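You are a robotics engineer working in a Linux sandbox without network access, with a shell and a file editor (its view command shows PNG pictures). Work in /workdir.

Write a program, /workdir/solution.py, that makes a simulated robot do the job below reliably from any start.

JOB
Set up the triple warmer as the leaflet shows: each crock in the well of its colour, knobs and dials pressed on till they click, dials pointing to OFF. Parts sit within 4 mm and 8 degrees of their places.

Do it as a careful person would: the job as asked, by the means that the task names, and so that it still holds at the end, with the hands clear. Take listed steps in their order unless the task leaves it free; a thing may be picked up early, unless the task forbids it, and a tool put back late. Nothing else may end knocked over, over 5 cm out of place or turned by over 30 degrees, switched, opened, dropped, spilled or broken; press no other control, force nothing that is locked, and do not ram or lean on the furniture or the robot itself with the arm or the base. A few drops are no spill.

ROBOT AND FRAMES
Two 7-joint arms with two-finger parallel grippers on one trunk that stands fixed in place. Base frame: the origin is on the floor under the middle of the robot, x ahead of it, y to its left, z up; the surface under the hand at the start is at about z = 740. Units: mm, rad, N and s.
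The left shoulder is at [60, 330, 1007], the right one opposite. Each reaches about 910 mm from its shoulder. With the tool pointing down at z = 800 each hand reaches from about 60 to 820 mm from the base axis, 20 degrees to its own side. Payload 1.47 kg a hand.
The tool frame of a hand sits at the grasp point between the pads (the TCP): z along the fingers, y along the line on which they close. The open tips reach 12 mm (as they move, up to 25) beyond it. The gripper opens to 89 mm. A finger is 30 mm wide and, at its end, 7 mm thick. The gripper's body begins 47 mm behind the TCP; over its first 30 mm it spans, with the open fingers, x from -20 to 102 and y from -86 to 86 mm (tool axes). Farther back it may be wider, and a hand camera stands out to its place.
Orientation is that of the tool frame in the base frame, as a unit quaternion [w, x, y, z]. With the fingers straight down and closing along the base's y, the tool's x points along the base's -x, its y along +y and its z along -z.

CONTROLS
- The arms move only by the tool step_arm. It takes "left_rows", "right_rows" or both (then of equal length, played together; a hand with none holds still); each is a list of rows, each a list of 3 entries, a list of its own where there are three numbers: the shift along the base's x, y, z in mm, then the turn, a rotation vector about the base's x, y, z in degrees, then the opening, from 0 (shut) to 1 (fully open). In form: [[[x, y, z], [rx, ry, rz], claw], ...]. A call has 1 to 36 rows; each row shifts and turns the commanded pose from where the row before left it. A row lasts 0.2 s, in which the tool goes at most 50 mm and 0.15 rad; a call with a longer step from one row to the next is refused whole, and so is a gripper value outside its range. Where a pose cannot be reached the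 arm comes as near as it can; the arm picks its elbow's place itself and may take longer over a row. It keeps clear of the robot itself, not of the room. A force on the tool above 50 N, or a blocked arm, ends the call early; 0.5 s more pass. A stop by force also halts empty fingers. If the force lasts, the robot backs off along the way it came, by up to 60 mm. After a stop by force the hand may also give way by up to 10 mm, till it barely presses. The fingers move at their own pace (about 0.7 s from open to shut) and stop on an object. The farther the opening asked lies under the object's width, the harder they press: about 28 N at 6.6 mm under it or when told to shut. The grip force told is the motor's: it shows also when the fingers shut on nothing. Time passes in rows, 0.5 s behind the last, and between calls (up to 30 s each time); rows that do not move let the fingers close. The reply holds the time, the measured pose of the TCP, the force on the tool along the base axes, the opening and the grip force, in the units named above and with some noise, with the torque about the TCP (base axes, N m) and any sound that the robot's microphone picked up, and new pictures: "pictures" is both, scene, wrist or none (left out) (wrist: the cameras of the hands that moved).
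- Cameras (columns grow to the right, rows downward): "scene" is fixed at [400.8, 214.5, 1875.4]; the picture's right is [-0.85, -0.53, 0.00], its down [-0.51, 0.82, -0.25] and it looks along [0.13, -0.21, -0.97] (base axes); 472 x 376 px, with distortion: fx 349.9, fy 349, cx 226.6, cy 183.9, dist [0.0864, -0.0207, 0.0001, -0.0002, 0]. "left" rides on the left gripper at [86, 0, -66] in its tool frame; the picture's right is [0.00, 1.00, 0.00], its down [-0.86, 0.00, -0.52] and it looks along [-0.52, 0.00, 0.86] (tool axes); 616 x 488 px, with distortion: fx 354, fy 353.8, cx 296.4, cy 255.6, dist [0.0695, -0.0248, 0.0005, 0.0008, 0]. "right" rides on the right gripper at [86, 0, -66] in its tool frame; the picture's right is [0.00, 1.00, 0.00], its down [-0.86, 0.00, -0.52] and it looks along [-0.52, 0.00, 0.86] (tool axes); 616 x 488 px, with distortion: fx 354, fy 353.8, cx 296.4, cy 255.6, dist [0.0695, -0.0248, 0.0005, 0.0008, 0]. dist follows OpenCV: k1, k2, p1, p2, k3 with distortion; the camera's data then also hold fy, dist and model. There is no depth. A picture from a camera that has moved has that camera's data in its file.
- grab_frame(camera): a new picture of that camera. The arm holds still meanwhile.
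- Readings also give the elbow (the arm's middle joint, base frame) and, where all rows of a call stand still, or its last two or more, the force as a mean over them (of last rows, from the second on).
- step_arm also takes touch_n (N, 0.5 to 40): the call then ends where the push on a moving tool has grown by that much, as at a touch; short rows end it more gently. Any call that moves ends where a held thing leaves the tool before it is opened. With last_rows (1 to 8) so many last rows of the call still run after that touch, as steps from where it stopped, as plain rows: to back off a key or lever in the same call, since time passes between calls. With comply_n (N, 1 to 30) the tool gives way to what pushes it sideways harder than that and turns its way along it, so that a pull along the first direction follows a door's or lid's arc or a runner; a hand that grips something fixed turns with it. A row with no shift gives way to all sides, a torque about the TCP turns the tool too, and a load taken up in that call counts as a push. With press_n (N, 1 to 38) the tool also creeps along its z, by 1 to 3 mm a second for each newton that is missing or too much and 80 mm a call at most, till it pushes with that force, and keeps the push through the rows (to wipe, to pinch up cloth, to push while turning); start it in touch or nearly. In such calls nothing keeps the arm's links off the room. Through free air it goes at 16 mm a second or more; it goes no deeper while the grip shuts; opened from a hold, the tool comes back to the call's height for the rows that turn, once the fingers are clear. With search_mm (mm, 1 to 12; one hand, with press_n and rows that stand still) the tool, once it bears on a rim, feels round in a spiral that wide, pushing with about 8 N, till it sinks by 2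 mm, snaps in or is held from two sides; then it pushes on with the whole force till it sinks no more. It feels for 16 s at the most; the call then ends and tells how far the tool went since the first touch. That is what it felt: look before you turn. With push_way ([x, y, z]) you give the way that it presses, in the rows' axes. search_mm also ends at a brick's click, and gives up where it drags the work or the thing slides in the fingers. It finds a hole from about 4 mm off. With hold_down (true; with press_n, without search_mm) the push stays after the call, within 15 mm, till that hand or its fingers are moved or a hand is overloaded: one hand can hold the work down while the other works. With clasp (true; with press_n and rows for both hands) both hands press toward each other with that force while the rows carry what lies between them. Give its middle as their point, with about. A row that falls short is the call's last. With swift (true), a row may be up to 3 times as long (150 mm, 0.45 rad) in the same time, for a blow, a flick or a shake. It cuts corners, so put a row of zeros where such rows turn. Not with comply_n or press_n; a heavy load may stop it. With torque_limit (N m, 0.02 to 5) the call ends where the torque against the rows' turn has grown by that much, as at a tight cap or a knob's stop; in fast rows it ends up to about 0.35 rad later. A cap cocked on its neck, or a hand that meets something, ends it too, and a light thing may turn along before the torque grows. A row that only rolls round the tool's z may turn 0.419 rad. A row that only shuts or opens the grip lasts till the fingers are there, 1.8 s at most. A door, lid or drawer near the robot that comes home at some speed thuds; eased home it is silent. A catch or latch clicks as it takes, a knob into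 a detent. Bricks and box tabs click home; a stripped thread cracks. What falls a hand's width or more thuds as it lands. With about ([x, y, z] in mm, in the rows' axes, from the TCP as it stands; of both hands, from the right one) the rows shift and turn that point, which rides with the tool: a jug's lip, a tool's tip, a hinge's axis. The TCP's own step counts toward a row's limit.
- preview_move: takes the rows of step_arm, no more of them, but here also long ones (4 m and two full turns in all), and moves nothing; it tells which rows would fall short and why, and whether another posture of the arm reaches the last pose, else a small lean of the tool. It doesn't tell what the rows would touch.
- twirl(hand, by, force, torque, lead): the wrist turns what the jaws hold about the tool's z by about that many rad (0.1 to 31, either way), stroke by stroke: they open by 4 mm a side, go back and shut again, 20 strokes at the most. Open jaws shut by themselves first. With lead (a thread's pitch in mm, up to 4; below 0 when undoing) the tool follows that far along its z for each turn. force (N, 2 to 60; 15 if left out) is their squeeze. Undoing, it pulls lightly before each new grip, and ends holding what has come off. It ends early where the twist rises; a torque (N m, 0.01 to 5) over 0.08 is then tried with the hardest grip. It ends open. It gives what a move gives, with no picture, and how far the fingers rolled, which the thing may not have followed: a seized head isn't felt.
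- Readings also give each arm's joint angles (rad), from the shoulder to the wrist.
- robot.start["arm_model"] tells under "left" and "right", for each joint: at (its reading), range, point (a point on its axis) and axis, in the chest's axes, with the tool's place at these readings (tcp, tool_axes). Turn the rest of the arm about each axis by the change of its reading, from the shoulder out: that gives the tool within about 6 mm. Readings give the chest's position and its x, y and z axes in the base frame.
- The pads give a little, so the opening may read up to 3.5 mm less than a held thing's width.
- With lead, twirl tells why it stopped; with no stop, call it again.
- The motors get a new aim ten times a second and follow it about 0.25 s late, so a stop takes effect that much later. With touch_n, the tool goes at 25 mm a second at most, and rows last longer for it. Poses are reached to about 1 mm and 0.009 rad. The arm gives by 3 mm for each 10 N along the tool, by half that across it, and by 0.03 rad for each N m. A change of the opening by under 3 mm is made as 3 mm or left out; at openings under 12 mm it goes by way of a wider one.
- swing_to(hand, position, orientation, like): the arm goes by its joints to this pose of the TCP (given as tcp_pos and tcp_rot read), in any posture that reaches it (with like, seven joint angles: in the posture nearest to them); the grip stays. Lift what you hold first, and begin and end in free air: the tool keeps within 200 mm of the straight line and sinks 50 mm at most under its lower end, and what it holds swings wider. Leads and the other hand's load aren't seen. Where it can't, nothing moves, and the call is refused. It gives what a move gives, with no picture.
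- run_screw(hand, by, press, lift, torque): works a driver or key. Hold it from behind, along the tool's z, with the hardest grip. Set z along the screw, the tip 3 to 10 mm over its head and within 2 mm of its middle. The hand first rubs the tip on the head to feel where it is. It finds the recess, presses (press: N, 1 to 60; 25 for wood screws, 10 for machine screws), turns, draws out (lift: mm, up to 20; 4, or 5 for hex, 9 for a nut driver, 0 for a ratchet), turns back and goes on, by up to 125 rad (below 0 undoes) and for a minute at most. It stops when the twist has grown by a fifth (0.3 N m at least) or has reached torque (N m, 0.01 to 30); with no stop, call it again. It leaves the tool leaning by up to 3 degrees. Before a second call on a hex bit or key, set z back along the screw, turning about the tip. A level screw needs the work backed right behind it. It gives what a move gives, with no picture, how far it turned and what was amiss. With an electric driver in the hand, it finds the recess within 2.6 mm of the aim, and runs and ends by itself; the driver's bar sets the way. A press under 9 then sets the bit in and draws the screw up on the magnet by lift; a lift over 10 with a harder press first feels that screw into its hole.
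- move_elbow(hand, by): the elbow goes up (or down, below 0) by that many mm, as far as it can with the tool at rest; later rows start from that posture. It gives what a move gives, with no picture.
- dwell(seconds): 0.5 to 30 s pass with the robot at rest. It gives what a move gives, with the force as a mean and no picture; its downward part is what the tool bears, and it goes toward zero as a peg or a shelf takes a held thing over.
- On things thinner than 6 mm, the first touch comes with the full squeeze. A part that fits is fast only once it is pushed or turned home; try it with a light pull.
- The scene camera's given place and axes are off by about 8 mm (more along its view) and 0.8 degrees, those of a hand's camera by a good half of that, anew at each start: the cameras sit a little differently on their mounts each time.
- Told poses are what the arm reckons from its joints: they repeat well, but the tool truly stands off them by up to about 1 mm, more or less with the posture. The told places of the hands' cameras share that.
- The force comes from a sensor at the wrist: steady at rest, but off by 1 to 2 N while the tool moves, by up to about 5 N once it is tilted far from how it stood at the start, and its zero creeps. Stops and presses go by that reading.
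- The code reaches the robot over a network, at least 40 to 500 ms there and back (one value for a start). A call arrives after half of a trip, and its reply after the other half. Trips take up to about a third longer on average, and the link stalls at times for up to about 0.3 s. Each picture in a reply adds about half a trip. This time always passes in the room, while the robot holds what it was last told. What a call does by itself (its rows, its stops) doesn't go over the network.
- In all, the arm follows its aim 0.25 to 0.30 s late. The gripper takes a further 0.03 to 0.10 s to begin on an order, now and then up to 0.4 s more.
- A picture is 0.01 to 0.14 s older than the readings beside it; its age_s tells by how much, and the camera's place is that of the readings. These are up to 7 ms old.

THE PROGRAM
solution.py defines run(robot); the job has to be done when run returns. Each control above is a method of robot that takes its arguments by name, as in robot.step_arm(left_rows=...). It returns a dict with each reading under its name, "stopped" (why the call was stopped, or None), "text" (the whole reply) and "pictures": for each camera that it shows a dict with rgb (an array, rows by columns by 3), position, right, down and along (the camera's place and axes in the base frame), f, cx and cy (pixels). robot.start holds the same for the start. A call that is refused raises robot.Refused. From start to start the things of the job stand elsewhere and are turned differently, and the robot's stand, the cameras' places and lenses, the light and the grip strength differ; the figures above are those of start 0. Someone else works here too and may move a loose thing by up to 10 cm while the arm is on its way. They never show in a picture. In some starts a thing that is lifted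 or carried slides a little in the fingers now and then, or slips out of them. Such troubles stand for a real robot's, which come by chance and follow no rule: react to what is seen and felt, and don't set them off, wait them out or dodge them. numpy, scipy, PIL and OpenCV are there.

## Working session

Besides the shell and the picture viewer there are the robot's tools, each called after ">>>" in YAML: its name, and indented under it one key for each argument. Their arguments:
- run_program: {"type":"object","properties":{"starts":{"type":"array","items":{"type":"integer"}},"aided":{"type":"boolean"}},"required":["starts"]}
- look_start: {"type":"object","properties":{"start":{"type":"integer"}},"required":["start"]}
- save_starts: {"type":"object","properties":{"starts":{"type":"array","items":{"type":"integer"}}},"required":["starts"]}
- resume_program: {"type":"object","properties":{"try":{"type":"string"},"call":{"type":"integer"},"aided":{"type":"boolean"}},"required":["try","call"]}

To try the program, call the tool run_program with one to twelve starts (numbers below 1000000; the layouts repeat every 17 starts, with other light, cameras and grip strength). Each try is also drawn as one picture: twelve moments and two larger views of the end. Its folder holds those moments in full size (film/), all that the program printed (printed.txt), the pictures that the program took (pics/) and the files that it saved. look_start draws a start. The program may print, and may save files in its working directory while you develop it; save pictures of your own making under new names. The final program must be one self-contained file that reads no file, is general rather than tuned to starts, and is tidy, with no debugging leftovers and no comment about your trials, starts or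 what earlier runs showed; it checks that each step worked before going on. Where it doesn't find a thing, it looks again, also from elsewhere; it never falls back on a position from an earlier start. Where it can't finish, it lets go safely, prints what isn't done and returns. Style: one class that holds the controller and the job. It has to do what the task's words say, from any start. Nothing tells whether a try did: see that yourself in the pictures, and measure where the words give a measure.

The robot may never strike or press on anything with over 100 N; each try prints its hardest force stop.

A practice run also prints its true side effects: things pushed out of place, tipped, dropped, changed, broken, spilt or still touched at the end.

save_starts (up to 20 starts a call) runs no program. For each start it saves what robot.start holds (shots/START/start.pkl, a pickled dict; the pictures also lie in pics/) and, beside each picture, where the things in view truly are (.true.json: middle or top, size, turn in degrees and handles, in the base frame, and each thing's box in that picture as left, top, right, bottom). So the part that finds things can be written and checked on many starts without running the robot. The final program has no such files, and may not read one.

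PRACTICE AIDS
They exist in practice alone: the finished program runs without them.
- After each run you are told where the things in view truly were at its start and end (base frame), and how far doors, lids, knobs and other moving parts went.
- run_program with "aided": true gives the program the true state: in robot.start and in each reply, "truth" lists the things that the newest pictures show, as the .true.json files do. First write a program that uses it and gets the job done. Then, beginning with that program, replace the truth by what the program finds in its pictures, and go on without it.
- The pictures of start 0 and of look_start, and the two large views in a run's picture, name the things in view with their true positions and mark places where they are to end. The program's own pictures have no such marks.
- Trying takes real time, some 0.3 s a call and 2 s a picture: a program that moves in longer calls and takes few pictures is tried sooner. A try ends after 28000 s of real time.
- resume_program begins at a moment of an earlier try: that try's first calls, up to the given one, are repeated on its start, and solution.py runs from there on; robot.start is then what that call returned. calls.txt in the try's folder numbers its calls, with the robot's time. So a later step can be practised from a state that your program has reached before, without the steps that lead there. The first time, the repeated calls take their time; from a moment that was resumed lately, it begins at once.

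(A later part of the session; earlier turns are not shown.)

```bash
cd /workdir && cat src/a_geometry.py src/b_vision.py
```

```text
"""Sets up the triple warmer in the leaflet's order: lid rests, dials, crocks, lids, knobs, spoon cup.

The hand cameras are calibrated on the warmer's deck.  Parts are found and measured by fitting
their outlines to pictures.  Grips are chosen so that the arm reaches both the part and its seat
without touching anything; where no such grip exists, the part is set down on the way.

Units are mm, N and degrees (joints: rad).  Poses are 4 x 4 matrices, often stacked.
"""
import functools
import itertools
from types import SimpleNamespace as Record

import cv2
import numpy as np
from scipy.ndimage import maximum_filter
from scipy.spatial.transform import Rotation

# ---------------------------------------------------------------------------------------------
# Poses
# ---------------------------------------------------------------------------------------------

UP = np.array([0.0, 0.0, 1.0])


def unit(vectors):
    vectors = np.asarray(vectors, float)
    return vectors / np.maximum(np.linalg.norm(vectors, axis=-1, keepdims=True), 1e-9)


def shift(x=0.0, y=0.0, z=0.0):
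    offsets = np.stack(np.broadcast_arrays(x, y, z), -1)
    poses = np.tile(np.eye(4), offsets.shape[:-1] + (1, 1))
    poses[..., :3, 3] = offsets
    return poses


def turn(axis, degrees):
    """Rotation about the axis 'x', 'y' or 'z'."""
    angle = np.radians(degrees)
    i, j = {"x": (1, 2), "y": (2, 0), "z": (0, 1)}[axis]
    poses = np.tile(np.eye(4), np.shape(angle) + (1, 1))
    poses[..., i, i] = poses[..., j, j] = np.cos(angle)
    poses[..., j, i], poses[..., i, j] = np.sin(angle), -np.sin(angle)
    return poses


def twist(step):
    """Pose from a shift followed by a rotation vector (six numbers)."""
    pose = shift(*step[:3])
    pose[:3, :3] = Rotation.from_rotvec(step[3:], degrees=True).as_matrix()
    return pose


def untwist(pose):
    return np.r_[pose[:3, 3], Rotation.from_matrix(pose[:3, :3]).as_rotvec(degrees=True)]


def inverse(poses):
    return np.linalg.inv(poses)


def carry(poses, points):
    """The points as the poses place them."""
    return np.asarray(points, float) @ np.swapaxes(poses[..., :3, :3], -1, -2) + poses[..., None, :3, 3]


def spot(pose, x=0.0, y=0.0, z=0.0):
    return pose[..., :3, :3] @ np.array([x, y, z], float) + pose[..., :3, 3]


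def angle_between(a, b):
    return np.degrees(np.arccos(np.clip(np.sum(unit(a) * unit(b), -1), -1, 1)))


def heading(vector):
    return np.degrees(np.arctan2(vector[..., 1], vector[..., 0]))


def wrapped(degrees, period=360):
    return (degrees + period / 2) % period - period / 2


# ---------------------------------------------------------------------------------------------
# Solids: functions that give the signed distance of points.  An obstacle is a pose and a solid.
# ---------------------------------------------------------------------------------------------

def bounded(*excesses):
    """Signed distance to a shape from the distances to its bounds in perpendicular directions."""
    outside = np.sqrt(sum(np.maximum(excess, 0) ** 2 for excess in excesses))
    return outside + np.minimum(np.maximum.reduce(excesses), 0)


def box(*limits):
    middle, half = np.mean(limits, 1), np.ptp(limits, axis=1) / 2
    return lambda points: bounded(*np.moveaxis(np.abs(points - middle) - half, -1, 0))


def polygon_field(corners, cell=0.25, border=40):
    """Signed distance to a polygon, as a function of its two coordinates."""
    low, high = corners.min(0) - border, corners.max(0) + border
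    inside = np.zeros(np.int32((high - low) / cell) + 2, np.uint8)
    cv2.fillPoly(inside, [np.int32(np.round((corners - low) / cell))[:, ::-1]], 1)
    table = cell * (cv2.distanceTransform(1 - inside, cv2.DIST_L2, 5) - cv2.distanceTransform(inside, cv2.DIST_L2, 5))

    def field(a, b):
        near_a, near_b = np.clip(a, low[0], high[0]), np.clip(b, low[1], high[1])
        row, column = np.int32((near_a - low[0]) / cell + 0.5), np.int32((near_b - low[1]) / cell + 0.5)
        return table[row, column] + np.maximum(np.abs(a - near_a), np.abs(b - near_b))
    return field


def clearance(centres, radii, obstacles, enough=30.0):
    """Least gap between each set of balls and the obstacles."""
    gaps = np.full(centres.shape[:-2], enough)
    if not centres.size:
        return gaps
    flat = centres.reshape(-1, *centres.shape[-2:])
    middles = flat.mean(0)
    spreads = np.linalg.norm(flat - middles, axis=-1).max(0) + radii + enough
    for pose, solid in obstacles:
        into = inverse(pose)
        near = solid(carry(into, middles)) < spreads
        if near.any():
            gaps = np.minimum(gaps, (solid(carry(into, centres[..., near, :])) - radii[near]).min(-1))
    return gaps


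def sight_lines(points, eye, length):
    return points[:, None] + np.arange(1.0, length, 2.5)[:, None] * unit(eye - points)[:, None]


def in_sight(points, eye, screens):
    """Which points no obstacle hides from an eye."""
    if not screens or not len(points):
        return np.ones(len(points), bool)
    return clearance(sight_lines(points, eye, 150), np.zeros(60), screens, 1.0) > -0.2


# ---------------------------------------------------------------------------------------------
# The arms and grippers
# ---------------------------------------------------------------------------------------------

HANDS = ("left", "right")
SIDE = {"left": 1, "right": -1}
SHOULDER = {hand: np.array([60.0, 330.0 * side, 1007.0]) for hand, side in SIDE.items()}
UPPER_ARM, FOREARM = np.array([52.5, 0.0, 293.0]), np.array([-77.5, 0.0, 342.5])
WRIST_OFFSET, WRIST_TO_TCP = 76.0, 247.0
FULL_OPENING = 89.0
CAMERA_AT = np.array([86.0, 0.0, -66.0])
CAMERA_LEAN = 31.1
POINT_DOWN = turn("x", 180)


def joint_signs(hand):
    """The left arm's rolling joints count the other way round."""
    return np.where(np.arange(7) % 2, 1, -SIDE[hand])


def arm_frames(hand, joints):
    """Frames of the elbow, the wrist and the tool at these joint angles."""
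    q = np.moveaxis(np.degrees(joints * joint_signs(hand)), -1, 0)
    elbow = shift(*SHOULDER[hand]) @ turn("z", q[0]) @ turn("y", q[1]) @ turn("z", q[2]) @ shift(*UPPER_ARM)
    wrist = elbow @ turn("y", q[3]) @ shift(*FOREARM) @ turn("z", q[4]) @ turn("y", q[5])
    return elbow, wrist, wrist @ shift(-WRIST_OFFSET, 0, WRIST_TO_TCP) @ turn("z", q[6] + 180)


def posture(hand, tools):
    """Joint angles that reach tool poses with the elbow upright, and the strain of each.

    The strain grows toward full stretch, joint limits and the straight wrist; it is infinite
    where the pose is out of comfortable reach.
    """
    upper, fore = np.linalg.norm(UPPER_ARM), np.linalg.norm(FOREARM)
    upper_lean, fore_lean = np.arctan2(UPPER_ARM[0], UPPER_ARM[2]), np.arctan2(FOREARM[0], FOREARM[2])
    flange = tools @ turn("z", 180)
    root = spot(tools, z=-WRIST_TO_TCP) - SHOULDER[hand]
    inward = -np.einsum("...ij,...i->...j", flange[..., :2, :2], root[..., :2])
    q7 = np.arctan2(-inward[..., 1], inward[..., 0])
    for _ in range(10):
        offset = np.cos(q7)[..., None] * flange[..., :3, 0] - np.sin(q7)[..., None] * flange[..., :3, 1]
        wrist = root + WRIST_OFFSET * offset
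        out, stretch = np.hypot(wrist[..., 0], wrist[..., 1]), np.linalg.norm(wrist, axis=-1)
        bend = np.arccos(np.clip((stretch ** 2 - upper ** 2 - fore ** 2) / (2 * upper * fore), -1, 1))
        q1 = np.arctan2(wrist[..., 1], wrist[..., 0])
        q2 = (np.arctan2(out, wrist[..., 2]) - upper_lean
              - np.arctan2(fore * np.sin(bend), upper + fore * np.cos(bend)))
        q4 = bend + upper_lean - fore_lean
        rest = turn("y", -np.degrees(q2 + q4)) @ turn("z", -np.degrees(q1)) @ flange
        q5, q6 = np.arctan2(rest[..., 1, 2], rest[..., 0, 2]), np.arccos(np.clip(rest[..., 2, 2], -1, 1))
        last, q7 = q7, np.arctan2(rest[..., 2, 1], -rest[..., 2, 0])
    loads = np.array([(stretch - 560) / 80, (0.8 - q6) / 0.45, (q6 - 2.0) / 0.6, (np.abs(q7) - 1.6) / 1.2,
                      (np.abs(q5) - 0.9) / 0.8, (q4 - 2.5) / 0.4, (230 - out) / 110, (np.abs(q1) - 1.0) / 0.5])
    reached = (loads.max(0) < 1) & (np.abs(q7 - last) < 0.01)
    strain = np.where(reached, (np.maximum(loads, 0) ** 2).sum(0), np.inf)
    return np.stack([q1, q2, 0 * q1, q4, q5, q6, q7], -1) * joint_signs(hand), strain


def arm_balls(hand, joints):
    elbow, wrist, tool = arm_frames(hand, joints)
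    fore = [spot(elbow) + part * (spot(wrist) - spot(elbow)) for part in (0.25, 0.5, 0.75)]
    centres = [spot(elbow, x=-UPPER_ARM[0]), spot(elbow), *fore, spot(wrist), spot(tool, z=-WRIST_TO_TCP)]
    return np.stack(centres, -2), np.array([62.0, 66, 66, 60, 55, 62, 46])


def tip_reach(opening):
    """How far the fingertips stand beyond the TCP; they move on an arc."""
    return np.sqrt(55.0 ** 2 - (opening / 2 - 9) ** 2) - 30.2


def finger_balls(opening):
    """Rows of centre and radius, in the tool frame."""
    half, tip = opening / 2, tip_reach(opening)
    balls = [(x, half + y, tip, 0) for x in (-15, 0, 15) for y in (0, 7)]
    balls += [(x, half + 3.5, tip - z, 3.5) for x in (-11.5, 0, 11.5) for z in (3.5, 12, 22, 32)]
    balls += [(x, half + 7, tip - z, 6.5) for x in (-4, 4) for z in (16, 26, 36)]
    balls += [(0, half + y, tip - z, 10) for y, z in ((11, 47), (22, 55), (34, 62), (45, 69))]
    return np.array([(x, side * y, z, r) for x, y, z, r in balls for side in (1, -1)])


GRIPPER_BODY = np.array(
    [(x, y, -58, 13) for x in (-11, 11) for y in (-40, -20, 0, 20, 40)]
    + [(0, y, -92, 31) for y in (-24, 0, 24)] + [(0, y, -130, 39) for y in (-12, 12)]
    + [(0, 0, -170, 52), (0, 0, -205, 44), (-44, 0, -93, 25), (-44, 0, -108, 22),
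       (93, 0, -80, 21), (70, 0, -98, 10), (50, 0, -112, 10)], float)


def gripper_balls(opening):
    return np.vstack([finger_balls(opening), GRIPPER_BODY])


# ---------------------------------------------------------------------------------------------
# Pictures
# ---------------------------------------------------------------------------------------------

def make_view(picture, hand, tool, opening, mount):
    """A picture with its camera's pose, its edge maps and the mask of what the fingers leave free."""
    told = shift(*picture["position"])
    told[:3, :3] = Rotation.from_matrix(np.c_[picture["right"], picture["down"], picture["along"]]).as_matrix()
    view = Record(hand=hand, tool=tool, opening=opening, told=told, centre=(picture["cx"], picture["cy"]),
                  focal=(picture["f"], picture.get("fy", picture["f"])), dist=picture.get("dist", np.zeros(5)))
    view.rgb = cv2.GaussianBlur(picture["rgb"].astype(np.float32), (0, 0), 0.8)
    level = np.log(view.rgb + 25)
    grey = level.mean(2, keepdims=True)
    tone = grey + 2.5 * (level - grey)
    dx, dy = (cv2.Sobel(tone, cv2.CV_32F, *order, scale=0.125) for order in ((1, 0), (0, 1)))
    xx, yy, xy = (dx * dx).sum(2), (dy * dy).sum(2), (dx * dy).sum(2)
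    view.faint = 0.02 + 1.5 * float(np.sqrt(np.median(xx + yy)))
    view.edges = np.dstack([xx - yy, 2 * xy]) / (xx + yy + view.faint ** 2)[..., None]
    view.wide_edges = cv2.GaussianBlur(view.edges, (0, 0), 1.2)
    mount_camera(view, mount)
    return view


def mount_camera(view, mount):
    """Corrects a view by the camera's error on its mount (None while unknown) and masks the fingers."""
    view.eye = view.told if mount is None else view.told @ mount
    view.free = np.zeros(view.rgb.shape[:2], np.float32)
    view.free[4:-4, 4:-4] = 1
    half, tip, spare = view.opening / 2, tip_reach(view.opening), 7 if mount is None else 1
    pieces = [(15, (0, 7.5), (0, 45)), (11, (0, 14), (9, 45)), (14, (2, 23), (36, 56)), (7, (8, 54), (46, 75))]
    for side, (width, across, back) in itertools.product((1, -1), pieces):
        corners = itertools.product((-width - spare, width + spare), across + np.array([-spare, spare]),
                                    back + np.array([-spare, 0]))
        pixels = project(view, carry(view.tool, [(x, side * (half + y), tip - z) for x, y, z in corners]))
        cv2.fillConvexPoly(view.free, cv2.convexHull(np.int32(pixels)), 0)


def project(view, points):
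    local = (points - view.eye[:3, 3]) @ view.eye[:3, :3]
    depth = np.maximum(local[..., 2], 1.0)
    x, y = np.clip(local[..., 0] / depth, -1.6, 1.6), np.clip(local[..., 1] / depth, -1.6, 1.6)
    k1, k2, p1, p2 = view.dist[:4]
    square = x * x + y * y
    gain = 1 + square * (k1 + k2 * np.minimum(square, 1.5))
    u = x * gain + 2 * p1 * x * y + p2 * (square + 2 * x * x)
    v = y * gain + 2 * p2 * x * y + p1 * (square + 2 * y * y)
    return np.stack([u * view.focal[0] + view.centre[0], v * view.focal[1] + view.centre[1]], -1)


def sample(image, pixels):
    if not pixels.size:
        return np.zeros(pixels.shape[:-1] + image.shape[2:], np.float32)
    grid = np.float32(pixels).reshape(-1, pixels.shape[-2], 2)
    return cv2.remap(image, grid, None, cv2.INTER_LINEAR).reshape(pixels.shape[:-1] + image.shape[2:])


def in_picture(view, points, tangents):
    """Pixels of contour points, the contour's normals there, and which of them the picture shows."""
    pixels = project(view, points)
    along = unit(project(view, points + 0.2 * tangents) - pixels)
    return pixels, np.stack([along[..., 1], -along[..., 0]], -1), sample(view.free, pixels) > 0.99


def edge_support(view, points, tangents):
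    """For each contour point, how clearly an edge of its direction lies there (up to 1), and if it shows."""
    pixels, normals, shown = in_picture(view, points, tangents)
    nx, ny = np.moveaxis(normals, -1, 0)
    edges = sample(view.edges, pixels)
    return (edges[..., 0] * (nx * nx - ny * ny) + edges[..., 1] * 2 * nx * ny) * shown, shown


def rough_support(view, points, tangents, offsets):
    """Like edge_support, but less exacting, for each of several small shifts of the contour."""
    pixels, normals, _ = in_picture(view, points, tangents)
    middle = points.mean(0)
    pixels = pixels + (project(view, middle + offsets) - project(view, middle))[:, None]
    nx, ny = normals.T
    edges, shown = sample(view.wide_edges, pixels), sample(view.free, pixels)
    return (edges[..., 0] * (nx * nx - ny * ny) + edges[..., 1] * 2 * nx * ny) * shown, shown


def find_edges(view, points, tangents, reach):
    """The edge pixel across each contour point, within a reach in pixels, with normal and weight."""
    pixels, normals, shown = in_picture(view, points, tangents)
    offsets = np.arange(-reach - 1, reach + 1.1, 0.5)
    colours = sample(view.rgb, pixels[:, None] + offsets[:, None] * normals[:, None]) + 25
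    grey = colours.mean(2, keepdims=True)
    tones = (grey + 2.5 * (colours - grey)) / grey.mean(1, keepdims=True)
    slopes, offsets = np.linalg.norm(tones[:, 2:] - tones[:, :-2], axis=-1), offsets[1:-1]
    peaks = (slopes[:, 1:-1] >= slopes[:, :-2]) & (slopes[:, 1:-1] > slopes[:, 2:])
    appeal = peaks * np.sqrt(slopes[:, 1:-1]) * np.exp(-(offsets[1:-1] / reach) ** 2)
    best, rows = appeal.argmax(1) + 1, np.arange(len(points))
    before, peak, after = (slopes[rows, best + k] for k in (-1, 0, 1))
    exact = offsets[best] + np.clip(0.25 * (after - before) / (2 * peak - before - after + 1e-9), -0.25, 0.25)
    found = pixels + exact[:, None] * normals
    weights = shown * peaks.any(1) * peak ** 2 / (peak ** 2 + view.faint ** 2) * (sample(view.free, found) > 0.99)
    return found, normals, weights


def pixel_rates(view, points, normals, frame):
    """How far the points move across their contour in the picture for each twist of their frame."""
    nudged = project(view, points[:, None] + 0.1 * np.eye(3)) - project(view, points)[:, None]
    rates = np.einsum("nij,nj->ni", nudged, normals) / 0.1
    return np.c_[rates @ frame[:3, :3], np.radians(np.cross(points - frame[:3, 3], rates)) @ frame[:3, :3]]


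def fit(outline, frame, views, slack, screens=(), rounds=((8, 6, 4), (3, 2, 2))):
    """Moves a frame until the outline that it carries lies on the pictures' edges.

    outline(eye) gives points and tangents as seen from an eye, all in the frame.
    slack is how far each of the frame's six twists is expected to be off.
    """
    stiffness, step = np.diag(1 / np.square(slack, dtype=float)), np.zeros(6)
    for reaches in rounds:
        curves = [seen_outline(outline, frame @ twist(step), view, screens) for view in views]
        for reach in reaches:
            current = frame @ twist(step)
            rates, misses, weights = [np.zeros((0, 6))], [[]], [[]]
            for view, curve in zip(views, curves):
                if len(curve[0]):
                    points, tangents = placed(current, curve)
                    found, normals, weight = find_edges(view, points, tangents, reach)
                    rates.append(pixel_rates(view, points, normals, current))
                    misses.append(np.sum((found - project(view, points)) * normals, 1))
                    weights.append(weight)
            step += robust_step(np.vstack(rates), np.hstack(misses), np.hstack(weights), reach, stiffness, step)
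    return frame @ twist(step)


def robust_step(rates, misses, weights, reach, stiffness, so_far):
    step = np.zeros(len(so_far))
    for scale in reach * np.array([1.0, 0.5, 0.3, 0.25]):
        trust = weights / (1 + ((misses - rates @ step) / scale) ** 2) ** 2
        step = np.linalg.solve(rates.T * trust @ rates + stiffness, rates.T * trust @ misses - stiffness @ so_far)
    return step


def placed(frame, curve):
    return carry(frame, curve[0]), curve[1] @ frame[:3, :3].T


def seen_outline(outline, frame, view, screens=()):
    """The part of an outline that a view shows, in the outline's own frame."""
    points, tangents = outline(spot(inverse(frame) @ view.eye))
    there = carry(frame, points)
    shown = sample(view.free, project(view, there)) > 0.99
    shown[shown] = in_sight(there[shown], spot(view.eye), screens)
    return points[shown], tangents[shown]


def support(outline, frame, views, screens=()):
    """Mean edge support of the outline over the views; it falls off where little of the outline shows."""
    values = [edge_support(view, *placed(frame, seen_outline(outline, frame, view, screens)))[0] for view in views]
    return float(np.sum(np.hstack(values)) / (sum(map(len, values)) + 10))


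def circle(radius, z=0.0, x=0.0, y=0.0):
    angles = np.linspace(0, 2 * np.pi, int(20 + 1.2 * radius), endpoint=False)
    ring = np.c_[np.cos(angles), np.sin(angles), 0 * angles]
    return ring * radius + (x, y, z), np.cross(UP, ring)


def line(start, end, spacing=3.0):
    start, end = np.array(start, float), np.array(end, float)
    count = max(2, int(np.linalg.norm(end - start) / spacing))
    points = start + (np.arange(count)[:, None] + 0.5) / count * (end - start)
    return points, np.tile(unit(end - start), (count, 1))


def joined(curves):
    return np.vstack([curve[0] for curve in curves]), np.vstack([curve[1] for curve in curves])


def plan_grid(middle, half, cell):
    """Points of a level grid; rows run along x and columns along y."""
    xs, ys = (np.arange(m - h, m + h, cell) for m, h in zip(middle[:2], half))
    return np.stack([*np.meshgrid(xs, ys, indexing="ij"), np.full((len(xs), len(ys)), middle[2])], -1)


def plan_edges(view, grid):
    """The picture's edge map, laid out on a level grid, and where the picture covers the grid."""
    pixels = project(view, grid)
    edges, covered = sample(view.edges, pixels), sample(view.free, pixels)
    angle = np.arctan2(edges[..., 1], edges[..., 0]) / 2
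    normal = np.dstack([np.cos(angle), np.sin(angle)])
    across_rows, across_columns = (np.sum(np.gradient(pixels, axis=axis) * normal, -1) for axis in (0, 1))
    angle = 2 * np.arctan2(across_columns, across_rows)
    strength = np.linalg.norm(edges, axis=-1) * covered
    return np.float32(np.dstack([np.cos(angle), np.sin(angle)]) * strength[..., None]), covered


def plan_support(edges, covered, curve, cell):
    """Mean edge support of a level curve put on every grid point, and the share of it that shows."""
    points, tangents = curve
    half = int(np.abs(points[:, :2]).max() / cell) + 2
    rows, columns = np.int32(np.round(points[:, :2] / cell) + half).T
    angle = 2 * np.arctan2(tangents[:, 0], -tangents[:, 1])
    sums = []
    for image, values in ((edges[..., 0], np.cos(angle)), (edges[..., 1], np.sin(angle)), (covered, 1.0)):
        kernel = np.zeros((2 * half + 1,) * 2, np.float32)
        np.add.at(kernel, (rows, columns), values / len(points))
        sums.append(cv2.filter2D(np.ascontiguousarray(image), -1, kernel, borderType=cv2.BORDER_CONSTANT))
    return (sums[0] + sums[1]) / np.maximum(sums[2], 0.6), sums[2]


def colour_at(views, points):
    """Median colour of the points that the views show, or None."""
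    pixels = [project(view, points) for view in views]
    seen = np.vstack([sample(view.rgb, at)[sample(view.free, at) > 0.99] for view, at in zip(views, pixels)])
    return np.median(seen, 0) if len(seen) > 3 else None


def redness(colour):
    return np.log((colour[..., 0] + 5) / (colour[..., 1] + 5))
```

```bash
cd /workdir && cat src/c_models.py src/d_parts.py
```

```text
# ---------------------------------------------------------------------------------------------
# The warmer.  Its frame lies in the middle of the deck, x toward the slots, y toward OFF.
# ---------------------------------------------------------------------------------------------

TABLE_Z, DECK_HEIGHT = 740.0, 68.0
STATIONS = {"red": 120.0, "cream": 0.0, "green": -120.0}
WELL_X, SLOT_X, SHAFT_X, POCKET = 13.0, 81.0, -69.0, (-62.5, -60.0)
RING = joined([circle(54.45), circle(44.9)])
DECK = joined(
    [circle(radius, 0, WELL_X, y) for y in STATIONS.values() for radius in (54.45, 44.9)]
    + [line((SLOT_X + x, y - 15, 0), (SLOT_X + x, y + 15, 0)) for y in STATIONS.values() for x in (-6.8, 6.8)]
    + [line((x, -183, 0), (x, 183, 0), 6) for x in (-95, 95)]
    + [line((-93, y, 0), (93, y, 0), 6) for y in (-185, 185)]
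    + [circle(17.8, 0, *POCKET)])
WARMER_SOLID = box((-95, 95), (-185, 185), (-DECK_HEIGHT, 0))


def deck_outline(eye):
    return DECK


def locate_deck(view):
    """The warmer's rough frame from its three coloured rings, or None."""
    cell = 2.0
    grid = plan_grid((600, 0, TABLE_Z + DECK_HEIGHT), (350, 480), cell)
    rings = maximum_filter(plan_support(*plan_edges(view, grid), RING, cell)[0], 3)
    options = []
    for yaw in range(-40, 41):
        step = np.int32(np.round(spot(turn("z", yaw), y=STATIONS["red"])[:2] / cell))
        row = (np.roll(rings, step, (0, 1)) + rings + np.roll(rings, -step, (0, 1))) / 3
        best = np.unravel_index(row.argmax(), row.shape)
        options.append((row[best], shift(*grid[best]) @ turn("z", yaw) @ shift(-WELL_X)))
    score, frame = max(options, key=lambda option: option[0])
    red, green = (colour_at([view], carry(frame, circle(50, 0, WELL_X, STATIONS[name])[0]))
                  for name in ("red", "green"))
    if score < 0.4 or red is None or green is None:
        return None
    return frame if redness(red) > redness(green) + 0.4 else None


def calibrate(frame, views):
    """Fits the deck and the camera's error on its mount together; returns the deck's frame and the mount."""
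    stiffness = np.diag(1 / np.square([30, 30, 3, 0.05, 0.05, 5, 5, 5, 5, 0.5, 0.5, 0.5]))
    step = np.zeros(12)
    for reach in (16, 14, 12, 10, 8, 6, 4, 3, 2, 2, 2):
        current, mount = frame @ twist(step[:6]), twist(step[6:])
        rates, misses, weights = [], [], []
        for view in views:
            view.eye = view.told @ mount
            points, tangents = placed(current, DECK)
            found, normals, weight = find_edges(view, points, tangents, reach)
            rates.append(np.c_[pixel_rates(view, points, normals, current), -pixel_rates(view, points, normals, view.eye)])
            misses.append(np.sum((found - project(view, points)) * normals, 1))
            weights.append(0.2 * weight)
        step += robust_step(np.vstack(rates), np.hstack(misses), np.hstack(weights), reach, stiffness, step)
    return frame @ twist(step[:6]), twist(step[6:])


# ---------------------------------------------------------------------------------------------
# The parts.  A part's frame lies in the middle of its foot, z toward its top.
# ---------------------------------------------------------------------------------------------

def lathe(*profile):
    """Shape of a turned part.  The profile lists r, z and the corner's radius, out along the foot
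    and back over the top; a radius of None marks a corner that shows no edge."""
    corners = np.array([corner[:2] for corner in profile], float)
    sides = unit(np.roll(corners, -1, 0) - corners)
    normals = np.c_[sides[:, 1], -sides[:, 0]]
    cuts = np.array([[0.8 * (corner[2] or 0)] for corner in profile])
    chamfered = np.hstack([corners - cuts * np.roll(sides, 1, 0), corners + cuts * sides]).reshape(-1, 2)
    field = polygon_field(np.where((chamfered == 0) & [True, False], -30, chamfered))

    def solid(points):
        return field(np.hypot(points[..., 0], points[..., 1]), points[..., 2])

    def rim(index, eye):
        corner, fillet, before, after = corners[index], profile[index][2], normals[index - 1], normals[index]
        points, tangents = circle(*corner)
        outward, sight = np.cross(tangents, UP), eye - points
        sight = np.c_[np.sum(sight * outward, 1), sight[:, 2]]
        first, second = sight @ before, sight @ after
        skyline = first * second < 0
        normal = unit(np.where(skyline[:, None], np.abs(np.c_[second, first]) @ [before, after], before + after))
        inset = fillet * (normal - (before + after) / (1 + before @ after))
        shown = skyline | ((first > 0) & (fillet < 1.5))
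        return (points + inset[:, :1] * outward + inset[:, 1:] * UP)[shown], tangents[shown]

    def flanks(index, eye):
        (r0, z0), (r1, z1), (out, up) = corners[index], corners[index + 1], normals[index]
        cosine = (out * r0 + up * (z0 - eye[2])) / (out * np.hypot(*eye[:2]) + 1e-9)
        angles = heading(eye) + np.degrees(np.arccos(cosine)) * np.array([1, -1]) if abs(cosine) < 0.9 else []
        return [placed(turn("z", angle), line((r0, 0, z0 + 1), (r1, 0, z1 - 1))) for angle in angles]

    def outline(eye):
        curves = [rim(i, eye) for i, corner in enumerate(profile) if corner[2] is not None]
        for i in range(len(profile) - 1):
            if profile[i + 1][1] - profile[i][1] > 5:
                curves += flanks(i, eye)
        return unhidden(joined(curves), solid, eye)

    hull = np.vstack([circle(r, z)[0][::3] for r, z in corners if r > 0])
    return Record(solid=solid, outline=outline, hull=hull, radius=corners[:, 0].max(), height=corners[:, 1].max())


def plate(half_thickness, *half_profile):
    """Shape of a flat, symmetric part; the profile lists y and z from the foot upward."""
    right = np.array(half_profile, float)
    corners = np.vstack([right, right[::-1] * [-1, 1]])
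    field = polygon_field(corners)
    edges = joined([line((x, *a), (x, *b)) for x in (-half_thickness, half_thickness)
                    for a, b in zip(corners, np.roll(corners, -1, 0))])
    sides = np.cross(edges[1], [1, 0, 0])

    def solid(points):
        return bounded(np.abs(points[..., 0]) - half_thickness, field(points[..., 1], points[..., 2]))

    def outline(eye):
        sight = eye - edges[0]
        skyline = np.sum(sight * sides, 1) * sight[:, 0] * edges[0][:, 0] < 0
        return unhidden((edges[0][skyline], edges[1][skyline]), solid, eye)

    return Record(solid=solid, outline=outline, hull=edges[0][::4], radius=right[:, 0].max(), height=right[:, 1].max())


def unhidden(curve, solid, eye):
    shown = solid(sight_lines(curve[0], eye, 100)).min(1) > -0.6
    return curve[0][shown], curve[1][shown]


SHAPES = {
    "rest": plate(3, (15, 0), (15, 31), (27, 51.5), (26.9, 84.7), (13.6, 84.7), (10.2, 60), (5, 56)),
    "dial": lathe((0, 13, None), (3.3, 13, None), (3.3, 0, 0), (15.5, 0, 0.5), (15.5, 18, 0.5), (0, 18, None)),
    "crock": lathe((0, 0, None), (44.2, 0, 3.8), (44.2, 63.5, None), (51, 63.5, 2), (51, 75, 1.4), (47.2, 75, 0),
                   (47.2, 68, None), (39.9, 68, 0), (39.9, 5, None), (0, 5, None)),
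    "lid": lathe((0, 8, None), (39.7, 0, None), (44.5, 0, 0), (44.5, 5, 0.8), (39.7, 5, 0), (11.2, 12, 0),
                 (6.2, 12, None), (6.2, 28, 1.4), (0, 28, None)),
    "knob": lathe((0, 15, None), (7, 15, None), (7, 0, 0), (10.4, 0, 1), (10.4, 15, None), (15, 18.5, 3.5),
                  (15, 27, 2.4), (0, 27, None)),
    "cup": lathe((0, 0, None), (17, 0, 3), (17, 62, 0.5), (13.75, 62, 0), (13.75, 3, None), (0, 3, None)),
}
RESTING_TILTS = {"rest": (0, 90), "dial": (0, 28, 90, 180), "crock": (0,), "lid": (0,), "knob": (0, 82, 180),
                 "cup": (0, 90, 180)}


def stance(kind, tilt, yaw):
    """Pose of a part that rests on z = 0 with its middle over the origin."""
    shape = SHAPES[kind]
    pose = turn("z", yaw) @ turn("y", tilt) @ shift(z=-shape.height / 2)
    return shift(z=-carry(pose, shape.hull)[..., 2].min(-1)) @ pose


def stances(kind):
    for tilt in RESTING_TILTS[kind]:
        step = 360 if tilt % 180 == 0 and kind != "rest" else 45 if tilt < 45 and kind != "rest" else 20
        for yaw in range(0, 360, step):
            yield tilt, stance(kind, tilt, yaw)


def middle_of(kind, pose):
    return spot(pose, z=SHAPES[kind].height / 2)


def tilt_of(pose):
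    return angle_between(pose[..., :3, 2], UP)


def levelled(kind, pose):
    return shift(*middle_of(kind, pose)) @ turn("z", heading(pose[:3, 0])) @ shift(z=-SHAPES[kind].height / 2)


def fit_part(kind, pose, views, screens, slack, pivot=None, **options):
    """Fits a part's pose.  The slack counts in the pivot's frame, by default a level one at the part's middle."""
    pivot = shift(*middle_of(kind, pose)) if pivot is None else pivot
    inner = inverse(pivot) @ pose

    def outline(eye):
        return placed(inner, SHAPES[kind].outline(spot(inverse(inner), *eye)))
    return fit(outline, pivot, views, slack, screens, **options) @ inner


def rate(kind, pose, views, screens):
    """How well a part at this pose matches the pictures.

    The support is that of the outline's weaker sides, so that a stray line alone doesn't count.
    The evidence also grows with the length of outline that is matched.
    """
    curves = [placed(pose, seen_outline(SHAPES[kind].outline, pose, view, screens)) for view in views]
    values = np.hstack([edge_support(view, *curve)[0] for view, curve in zip(views, curves)])
    if len(values) < 12:
        return 0.0, 0.0
    sides = np.int32((heading(joined(curves)[0] - middle_of(kind, pose)) + 180) / 60) % 6
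    means = np.bincount(sides, values, 6) / (np.bincount(sides, minlength=6) + 1)
    return np.sort(means)[:3].mean(), np.sum(values - 0.3)


def hunt(kind, views, place, reach, floors, screens, tries=2):
    """The best match of a part that rests within reach of a place, in any of its stances."""
    shape = SHAPES[kind]
    offsets = plan_grid((0, 0, 0), (reach + 0.1, reach + 0.1), 3.0).reshape(-1, 3)
    guesses = []
    for floor, (tilt, pose) in itertools.product(floors, stances(kind)):
        pose = shift(place[0], place[1], floor) @ pose
        sums, counts = np.zeros(len(offsets)), np.full(len(offsets), 6.0)
        for view in views:
            points, tangents = placed(pose, shape.outline(spot(inverse(pose) @ view.eye)))
            some = slice(None, None, 1 + len(points) // 45)
            values, shown = rough_support(view, points[some], tangents[some], offsets)
            sums, counts = sums + values.sum(1), counts + shown.sum(1)
        best = np.argmax(sums / counts)
        guesses.append((sums[best] / counts[best], tilt, shift(*offsets[best]) @ pose))
    matches = []
    for _, group in itertools.groupby(sorted(guesses, key=lambda g: (g[1], -g[0])), lambda g: g[1]):
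        for _, tilt, pose in itertools.islice(group, tries):
            pose = fit_part(kind, pose, views, screens, (4, 4, 4, 6, 6, 6), rounds=((5, 4, 3), (3, 2)))
            matches.append(Record(kind=kind, pose=pose))
            matches[-1].support, matches[-1].evidence = rate(kind, pose, views, screens)
    return max(matches, key=lambda match: match.evidence)


def with_pointer(pose, views, screens):
    """A dial's pose, spun so that its x follows the red mark; None where no mark shows."""
    angles = np.arange(0, 360, 3.0)
    spokes = carry(pose @ turn("z", angles), [(r, 0, SHAPES["dial"].height) for r in (6, 8, 10, 12)])
    sums, counts = np.zeros(len(angles)), np.full(len(angles), 1e-6)
    for view in views:
        pixels = project(view, spokes)
        shown = (sample(view.free, pixels) > 0.99) & (angle_between(pose[:3, 2], spot(view.eye) - spot(pose)) < 72)
        shown &= in_sight(spokes.reshape(-1, 3), spot(view.eye), screens).reshape(shown.shape)
        if shown.any():
            red = redness(sample(view.rgb, pixels))
            sums, counts = sums + ((red - np.median(red[shown])) * shown).sum(1), counts + shown.sum(1)
    red = sums / counts
    if red.max() < 0.12:
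        return None
    offsets = wrapped(angles - angles[red.argmax()])
    weights = np.maximum(red - 0.3 * red.max(), 0) * (np.abs(offsets) < 30)
    return pose @ turn("z", angles[red.argmax()] + np.average(offsets, weights=weights))
```

```bash
cd /workdir && cat src/e_scene.py src/f_plan.py dev/tail.py dev/ld.py build.sh
```

```text
# ---------------------------------------------------------------------------------------------
# What else is on the table
# ---------------------------------------------------------------------------------------------

MAT, BOARD, BOARD_HEIGHT = (165, 115), (45, 170), 10.0
HOLDERS = (127.5, 42.5, -42.5, -127.5)
LEAFLET_HALF_WIDTH, LEAFLET_LEAN = 210, 23
FAR = 3000
TABLE = (shift(z=TABLE_Z), box((-FAR, FAR), (-FAR, FAR), (-FAR, 0)))
MAT_SOLID = box((-MAT[0], MAT[0]), (-MAT[1], MAT[1]), (-BOARD_HEIGHT, 0))
BOARD_SOLID = box((-BOARD[0], BOARD[0]), (-BOARD[1], BOARD[1]), (-BOARD_HEIGHT, 0))
HOLDER_SOLID = box((-9, 9), (-21, 21), (0, 13))
LEAFLET_SOLID = box((0, 200), (-LEAFLET_HALF_WIDTH - 8, LEAFLET_HALF_WIDTH + 8), (0, 300))
WALL_SOLID = box((-FAR, FAR), (0, FAR), (0, FAR))
SILL_SOLID = box((-FAR, FAR), (-50, 0), (990, 1035))
PEDESTAL_SOLID = box((-70, 70), (-70, 70), (-FAR, 70))


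def plan_of(views, deck, z, cell=2.0):
    """Mean edge map and colours of the views on a level over the table, where the warmer doesn't hide it."""
    grid = plan_grid((deck[0, 3] + 20, deck[1, 3], z), (370, 700), cell)
    plan = Record(grid=grid, cell=cell, edges=0, rgb=0, covered=0)
    for view in views:
        edges, covered = plan_edges(view, grid)
        for share in (0, 0.5, 1):
            rise = share * (deck[2, 3] - z) / (view.eye[2, 3] - z)
            local = carry(inverse(deck), grid + max(rise, 0) * (spot(view.eye) - grid))
            covered = covered * ((np.abs(local[..., 0]) > 97) | (np.abs(local[..., 1]) > 187))
        plan.edges += edges * covered[..., None]
        plan.rgb += sample(view.rgb, project(view, grid)) * covered[..., None]
        plan.covered += covered
    count = np.maximum(plan.covered, 0.01)[..., None]
    plan.edges, plan.rgb, plan.covered = plan.edges / count, plan.rgb / count, np.minimum(plan.covered, 1)
    return plan


def peaks(scores, apart, least):
    """Indices of a map's local maxima, the best first."""
    found = np.argwhere((scores == maximum_filter(scores, apart)) & (scores > least))
    return sorted(map(tuple, found), key=lambda index: -scores[index])


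def match_flat(plan, curve, yaws, allowed=True):
    """Places where a level curve matches the plan's edges, as (support, pose), the best first."""
    edges = cv2.GaussianBlur(plan.edges, (0, 0), 0.8)
    maps = np.array([plan_support(edges, plan.covered, placed(turn("z", yaw), curve), plan.cell)[0] for yaw in yaws])
    scores = maps.max(0) * allowed
    return [(scores[index], shift(*plan.grid[index]) @ turn("z", yaws[maps[(slice(None), *index)].argmax()]))
            for index in peaks(scores, int(24 / plan.cell), 0.15)]


def rectangle(half_x, half_y, corner=12):
    x, y = half_x - corner, half_y - corner
    return joined([line((-x, side * half_y, 0), (x, side * half_y, 0), 5) for side in (1, -1)]
                  + [line((side * half_x, -y, 0), (side * half_x, y, 0), 5) for side in (1, -1)])


def locate_flat(plan, views, half, allowed):
    """Pose of the top face of a flat rectangle, or None."""
    curve = rectangle(*half)
    found = match_flat(plan, curve, np.arange(-15, 15.1, 1.5), allowed)
    if found:
        return fit(lambda eye: curve, found[0][1], views, (4, 4, 0.01, 0.01, 0.01, 2), rounds=((4, 3, 2),))
    return None


def locate_leaflet(plan, allowed):
    """Pose of the middle of the leaflet's foot, or None."""
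    foot = line((0, -LEAFLET_HALF_WIDTH, 0), (0, LEAFLET_HALF_WIDTH, 0))
    found = match_flat(plan, foot, np.arange(-24, 24.1, 1), allowed)
    return found[0][1] if found else None


def locate_side(plan, deck, side):
    """Base y of the table's left (1) or right (-1) edge."""
    out = side * (plan.grid[0, :, 1] - deck[1, 3])
    rows = np.abs(plan.grid[:, 0, 0] - deck[0, 3]) < 220
    scores = -plan.edges[rows, :, 0].mean(0) * (out > 520) - 0.001 * np.abs(out - 600)
    return plan.grid[0, scores.argmax(), 1]


RING_CUES = {"crock": ((815, 825), (51, 39.9)), "lid": ((745, 755), (44.5, 39.7)),
             "small": ((757, 767, 777, 803, 812), (15.5,))}


def likely_places(cue, views, deck):
    """Places where rings of a part's size show, or for small parts also a patch of other colour; the best first."""
    levels, radii = RING_CUES[cue]
    plans = [plan_of(views, deck, z) for z in levels]
    curve = joined([circle(radius) for radius in radii])
    scores = np.max([plan_support(cv2.GaussianBlur(plan.edges, (0, 0), 0.6), plan.covered, curve, plan.cell)[0]
                     for plan in plans], 0)
    if cue == "small":
        rgb, covered = plans[1].rgb, plans[1].covered
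        around = cv2.medianBlur(np.uint8(np.clip(rgb, 0, 255)), 41)
        contrast = np.log(cv2.GaussianBlur(rgb, (0, 0), 3) + 20) - np.log(around + 20.0)
        contrast = np.linalg.norm(3 * contrast - 2 * contrast.mean(2, keepdims=True), axis=2)
        scores += 0.25 * np.minimum(contrast, 1) * cv2.erode(covered, np.ones((11, 11), np.uint8))
    return [plans[0].grid[index] for index in peaks(scores, 17, 0.2)]


def shade(kind, pose, views):
    """A part's colour relative to the brightness of its pictures."""
    shape = SHAPES[kind]
    inner = carry(pose, 0.6 * shape.hull + [0, 0, 0.2 * shape.height])
    colours = [(colour_at([view], inner), np.median(view.rgb[::8, ::8])) for view in views]
    colours = [colour / level for colour, level in colours if colour is not None]
    return np.median(colours, 0) if colours else np.ones(3)


def colour_suits(kind, colour):
    neutral = abs(np.log(colour[0] / colour[2])) < 0.4
    if kind in ("knob", "rest"):
        return neutral and colour.mean() < 0.85
    return neutral and colour.mean() > 0.75 if kind == "dial" else kind != "cup" or colour.mean() > 0.5


# ---------------------------------------------------------------------------------------------
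# Grips and seats
# ---------------------------------------------------------------------------------------------

# Where a part can be gripped: distance from its axis, height, and its width there.
GRIP_SITES = {"rest": [(0, 72, 54)], "dial": [(0, 11, 31), (0, 7, 31)], "crock": [(43.5, 64, 16), (-43.5, 64, 16)],
              "lid": [(0, 22, 12.8)], "knob": [(0, 22.5, 30), (0, 5.5, 20.8)], "cup": [(0, 48, 34), (0, 31, 34)]}
SPINS = turn("z", np.arange(0, 360, 15.0))
STEEPEST_TOOL = 62

# Per kind, in the leaflet's order: what carries it, its foot's x and z there, and how far it slides in.
SEATING = {"rest": ("deck", SLOT_X, -20, 22), "dial": ("deck", SHAFT_X, 0, 12), "crock": ("deck", WELL_X, -46, 46),
           "lid": ("crock", 0, 68, 7), "knob": ("lid", 0, 14, 14), "cup": ("deck", POCKET[0], -25, 25)}
PRESSED_ON = ("dial", "knob")
LEVEL = {"rest": 1.5, "dial": 6, "crock": 2, "lid": 2, "knob": 7, "cup": 4}
RELAY_TILTS = {"rest": [], "crock": [(0,)], "lid": [(0,)], "dial": [(0, 12, -12), (90, -90)],
               "knob": [(0, 12, -12), (85, -85, 112, -112)], "cup": [(0, 8, -8), (90, -90)]}


def list_seats():
    """All seats in the order of work; in each step the one farthest from its parts comes first."""
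    seats = []
    for kind, (base, x, z, entry) in SEATING.items():
        colours = [None] if kind == "cup" else list(STATIONS)[::1 if base != "deck" else -1]
        for colour in colours:
            carrier = next((seat for seat in seats if (seat.kind, seat.colour) == (base, colour)), None)
            y = 0 if carrier else STATIONS.get(colour, POCKET[1])
            seats.append(Record(kind=kind, colour=colour, name=" ".join(filter(None, (colour, kind))), carrier=carrier,
                                offset=shift(x, y, z) @ turn("z", 90 * (kind == "dial")), entry=entry, part=None))
    return seats


@functools.cache
def grips_of(kind):
    """Families of grips: tool poses in the part's frame that share a site and a lean about the closing axis."""
    families = []
    depth, aside = np.array(list(itertools.product((4, 6, 8.5, 13), (-7, 0, 7)))).T
    costs = (np.maximum(12 - np.minimum(depth, 15 - np.abs(aside)), 0) / 8) ** 2 + 0.01 * np.abs(aside)
    for (rank, (offset, height, width)), lean in itertools.product(enumerate(GRIP_SITES[kind]), range(-180, 180, 10)):
        site = shift(0, offset, height)
        tools = site @ turn("y", -lean) @ POINT_DOWN @ shift(aside, 0, depth - tip_reach(width))
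        balls = gripper_balls(width + 4)
        free = clearance(carry(tools, balls[:, :3]), balls[:, 3], [(np.eye(4), SHAPES[kind].solid)]) > 1.2
        if free.any():
            families.append(Record(site=site, width=width, lean=lean, tools=tools[free],
                                   costs=costs[free] + (0.5 * rank if not offset else 0)))
    return families


def way_out(tools):
    """The direction nearest to up in which the fingers slide off what they hold."""
    closing = tools[..., :3, 1]
    return unit(UP - closing[..., 2:] * closing)


def lifted(tools, height):
    return shift(*np.moveaxis(height * way_out(tools), -1, 0)) @ tools


def padded_gripper(*openings):
    return np.vstack([finger_balls(opening) for opening in openings] + [GRIPPER_BODY + [0, 0, 0, 5]])


def efforts(hand, tools, lift, balls, floors, obstacles, bound=np.inf):
    """Cost of going down to each tool pose from a height; infinite where the arm can't, or it exceeds the bound."""
    tilt = angle_between(tools[..., :3, 2], -UP)
    costs = np.where((tilt < STEEPEST_TOOL) & (np.abs(tools[..., 2, 1]) < 0.3), 0.5 * (tilt / 35) ** 2, np.inf)
    for height in (0, lift):
        live = costs < bound
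        costs[live] += 0.5 * posture(hand, lifted(tools[live], height))[1]
    for solids, heights, wanted in ((floors, [0], 4.5), (obstacles, [0, 0.25 * lift, 0.6 * lift], 9.0)):
        live = costs < bound
        gaps = np.min([clearance(carry(lifted(tools[live], height), balls[:, :3]), balls[:, 3], solids, wanted)
                       for height in heights], 0)
        costs[live] += np.where(gaps > 1, 1.5 * (1 - gaps / wanted) ** 2, np.inf)
    live = costs < bound
    gaps = clearance(*arm_balls(hand, posture(hand, tools[live])[0]), obstacles)
    costs[live] += np.where(gaps > 8, (1 - gaps / 30) ** 2, np.inf)
    return np.where(costs < bound, costs, np.inf)


def viewpoints(targets, distance, yaws, tilts, aims):
    """Tool poses from which the camera sees the targets, at an angle aim off the tool's axis."""
    yaw, tilt, aim = np.array(list(itertools.product(yaws, tilts, aims))).T
    back = shift(distance * np.sin(np.radians(aim)), 0, -distance * np.cos(np.radians(aim))) @ shift(*-CAMERA_AT)
    tools = shift(*np.reshape(targets, (-1, 3)).T)[:, None] @ turn("z", yaw) @ turn("y", -tilt) @ POINT_DOWN @ back
    return tools.reshape(-1, 4, 4)


def nearest_hand(place):
    return min(HANDS, key=lambda hand: np.linalg.norm(SHOULDER[hand] - place))


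def parked(hand):
    return shift(330, 330 * SIDE[hand], 1090) @ turn("y", -10) @ POINT_DOWN


def raised(hand, tool):
    """A reachable pose well above this one."""
    inward = unit((SHOULDER[hand] - spot(tool)) * [1, 1, 0])
    options = shift(*(np.array([0, 30, 60, 100, 150, -40, -80])[:, None] * inward).T) @ tool
    options[:, 2, 3] = max(tool[2, 3] + 40, 1010)
    return options[np.argmax(np.isfinite(posture(hand, options)[1]))]




# ---- development logging
import pickle, time, os, traceback
np.set_printoptions(suppress=True, linewidth=200, precision=1)
_L = open('log.txt', 'w'); _N = [0]
def _p(*a): print(*a, file=_L, flush=True)
def _f(x):
    if isinstance(x, np.ndarray) and x.shape == (4, 4): return '<%s t%.1f h%.0f>' % (' '.join('%.1f' % v for v in x[:3, 3]), min(tilt_of(x), 999), heading(x[:3, 0]))
    if isinstance(x, Record):
        if hasattr(x, 'entry'): return x.name
        if hasattr(x, 'pick'): return 'move(%s c%.1f lean%d w%.0f sp%d pick%s put%s)' % (x.hand, x.cost, x.grip.lean, x.grip.width, x.spare, _f(x.pick), _f(x.put))
        if hasattr(x, 'kind'): return x.kind + _f(x.pose) + (' s%.2f' % x.support if hasattr(x, 'support') else '')
        if hasattr(x, 'eye'): return 'view%d' % x.n
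    if isinstance(x, (list, tuple)): return '[' + ' '.join(map(_f, x)) + ']'
    return str(x)[:80]
def _wrap(name, after=None):
    old = getattr(WarmerSetup, name)
    def new(self, *a, **k):
        t = time.process_time()
        try: r = old(self, *a, **k)
        except Setback as e: _p('!!', name, e); raise
        _p('%.0f #%d' % (self.readings['time_s'], _N[0]), name, ' '.join(map(_f, a)), '->', _f(r) if r is not None else '', after(self) if after else '', 'cpu%.1f' % (time.process_time() - t))
        return r
    setattr(WarmerSetup, name, new)
for _n in 'register measure plan_seating plan_relay pick_up confirm check_seated press_home find_warmer set_down'.split(): _wrap(_n)
_wrap('see_load', lambda s: 'held ' + str(untwist(POINT_DOWN @ s.load.pose).round(1)))
_wrap('track_deck', lambda s: _f(s.deck) + ' %.2f' % heading(s.deck[:3, 0]))
_wrap('calibrate_camera', lambda s: _f(s.deck) + str({h: untwist(m).round(1) for h, m in s.mount.items() if m is not None}))
_cmd = WarmerSetup.command
def _command(self, control, **k):
    try: r = _cmd(self, control, **k)
    except self.robot.Refused as e: _p('   REFUSED', control, str(e)[:200]); raise
    _N[0] += 1
    h = k.get('hand') or ('left' if 'left_rows' in k else 'right')
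    heard = [l for l in r['text'].split('\n') if 'heard' in l]
    if control != 'grab_frame' and (r['stopped'] or heard or 'press_n' in k or 'touch_n' in k):
        _p('   #%d' % _N[0], control, {a: b for a, b in k.items() if a.endswith('_n') or a.endswith('_mm')}, _f(self.tool(h)), 'F', self.force(h), 'op', self.opening(h), (r['stopped'] or '')[:60], heard or '')
    return r
WarmerSetup.command = _command
_look = WarmerSetup.look; _V = [0]; os.makedirs('v', exist_ok=True)
def _lk(self, hand):
    v = _look(self, hand); v.n = _V[0]; _V[0] += 1; p = dict(self.readings['pictures'][hand])
    p['rgb'] = cv2.imencode('.jpg', p['rgb'], [1, 97, cv2.IMWRITE_JPEG_SAMPLING_FACTOR, cv2.IMWRITE_JPEG_SAMPLING_FACTOR_444])[1]
    pickle.dump(dict(pic=p, hand=hand, tool=v.tool, opening=v.opening, mount=self.mount[hand], deck=self.deck, call=_N[0], truth=self.readings.get('truth'),
                     parts=[(q.kind, q.pose, q.lost_at) for q in self.parts], floors=[f[0] for f in self.floors], fixtures=[f[0] for f in self.fixtures],
                     load=self.load and (self.load.part.kind, self.load.pose, self.load.site)), open('v/%03d.pkl' % v.n, 'wb'))
    return v
WarmerSetup.look = _lk
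def run(robot):
    try: WarmerSetup(robot).run()
    except Exception: traceback.print_exc(file=_L); _L.flush(); raise
    finally: _p('cpu', time.process_time())
import sys,pickle,glob,time
for f in sorted(glob.glob('/workdir/src/*.py')): exec(compile(open(f).read(),f,'exec'))
np.set_printoptions(suppress=True,linewidth=200,precision=2)
def load(f,tags=None,cal=True):
    d=pickle.load(open(f if f.endswith('.pkl') else '/workdir/runs/%s/survey.pkl'%f,'rb')); vs=[]
    for l in d['log']:
        if tags and l['tag'] not in tags: continue
        v=make_view(l['pic'],l['hand'],l['tool'],l['opening'],d['mount'][l['hand']] if cal else None); v.tag=l['tag']; v.truth=l.get('truth'); v.raw=l['pic']['rgb']; vs.append(v)
    return d,vs
def sheet(ims,cols,out='dev/a.jpg'):
    h=max(i.shape[0] for i in ims); w=max(i.shape[1] for i in ims)
    ims=[cv2.copyMakeBorder(np.ascontiguousarray(i),0,h-i.shape[0],0,w-i.shape[1],0) for i in ims]
    while len(ims)%cols: ims.append(ims[0]*0)
    cv2.imwrite('/workdir/'+out,np.vstack([np.hstack(ims[i:i+cols]) for i in range(0,len(ims),cols)])[:,:,::-1],[1,92])
def truth_pose(t):
    k=t['name'].split()[-1]; S=SHAPES[k]
    return shift(*t['centre'])@turn('z',t['yaw']+90*(k=='rest'))@shift(z=-S.height/2)
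def crop(v,pose,S,n=260,curves=None,screens=(),gamma=.7,size=None):
    m=spot(pose,z=S.height/2); c=project(v,m); h=(size or np.hypot(S.height/2,S.radius)*1.15)*354/np.linalg.norm(v.eye[:3,3]-m)+4
    M=np.array([[-2*h/n,0,c[0]+h],[0,-2*h/n,c[1]+h]]); raw=getattr(v,'raw',None)
    im=np.uint8(255*(cv2.warpAffine(raw if raw is not None else np.uint8(v.rgb),M,(n,n),flags=cv2.INTER_CUBIC|cv2.WARP_INVERSE_MAP)/255.)**gamma)
    p=project(v,carry(pose,seen_outline(S.outline,pose,v,screens)[0])); p=(c+h-p)*n/2/h
    for x,y in p: cv2.circle(im,(int(x*16),int(y*16)),12,(0,255,0),-1,cv2.LINE_AA,4)
    return im
cd /workdir; cat src/*.py > solution.py; [ "$1" = final ] || cat dev/tail.py >> solution.py; (cd /tmp && python -c "
import sys; sys.dont_write_bytecode=True; sys.path.insert(0,'/workdir'); import solution")
```

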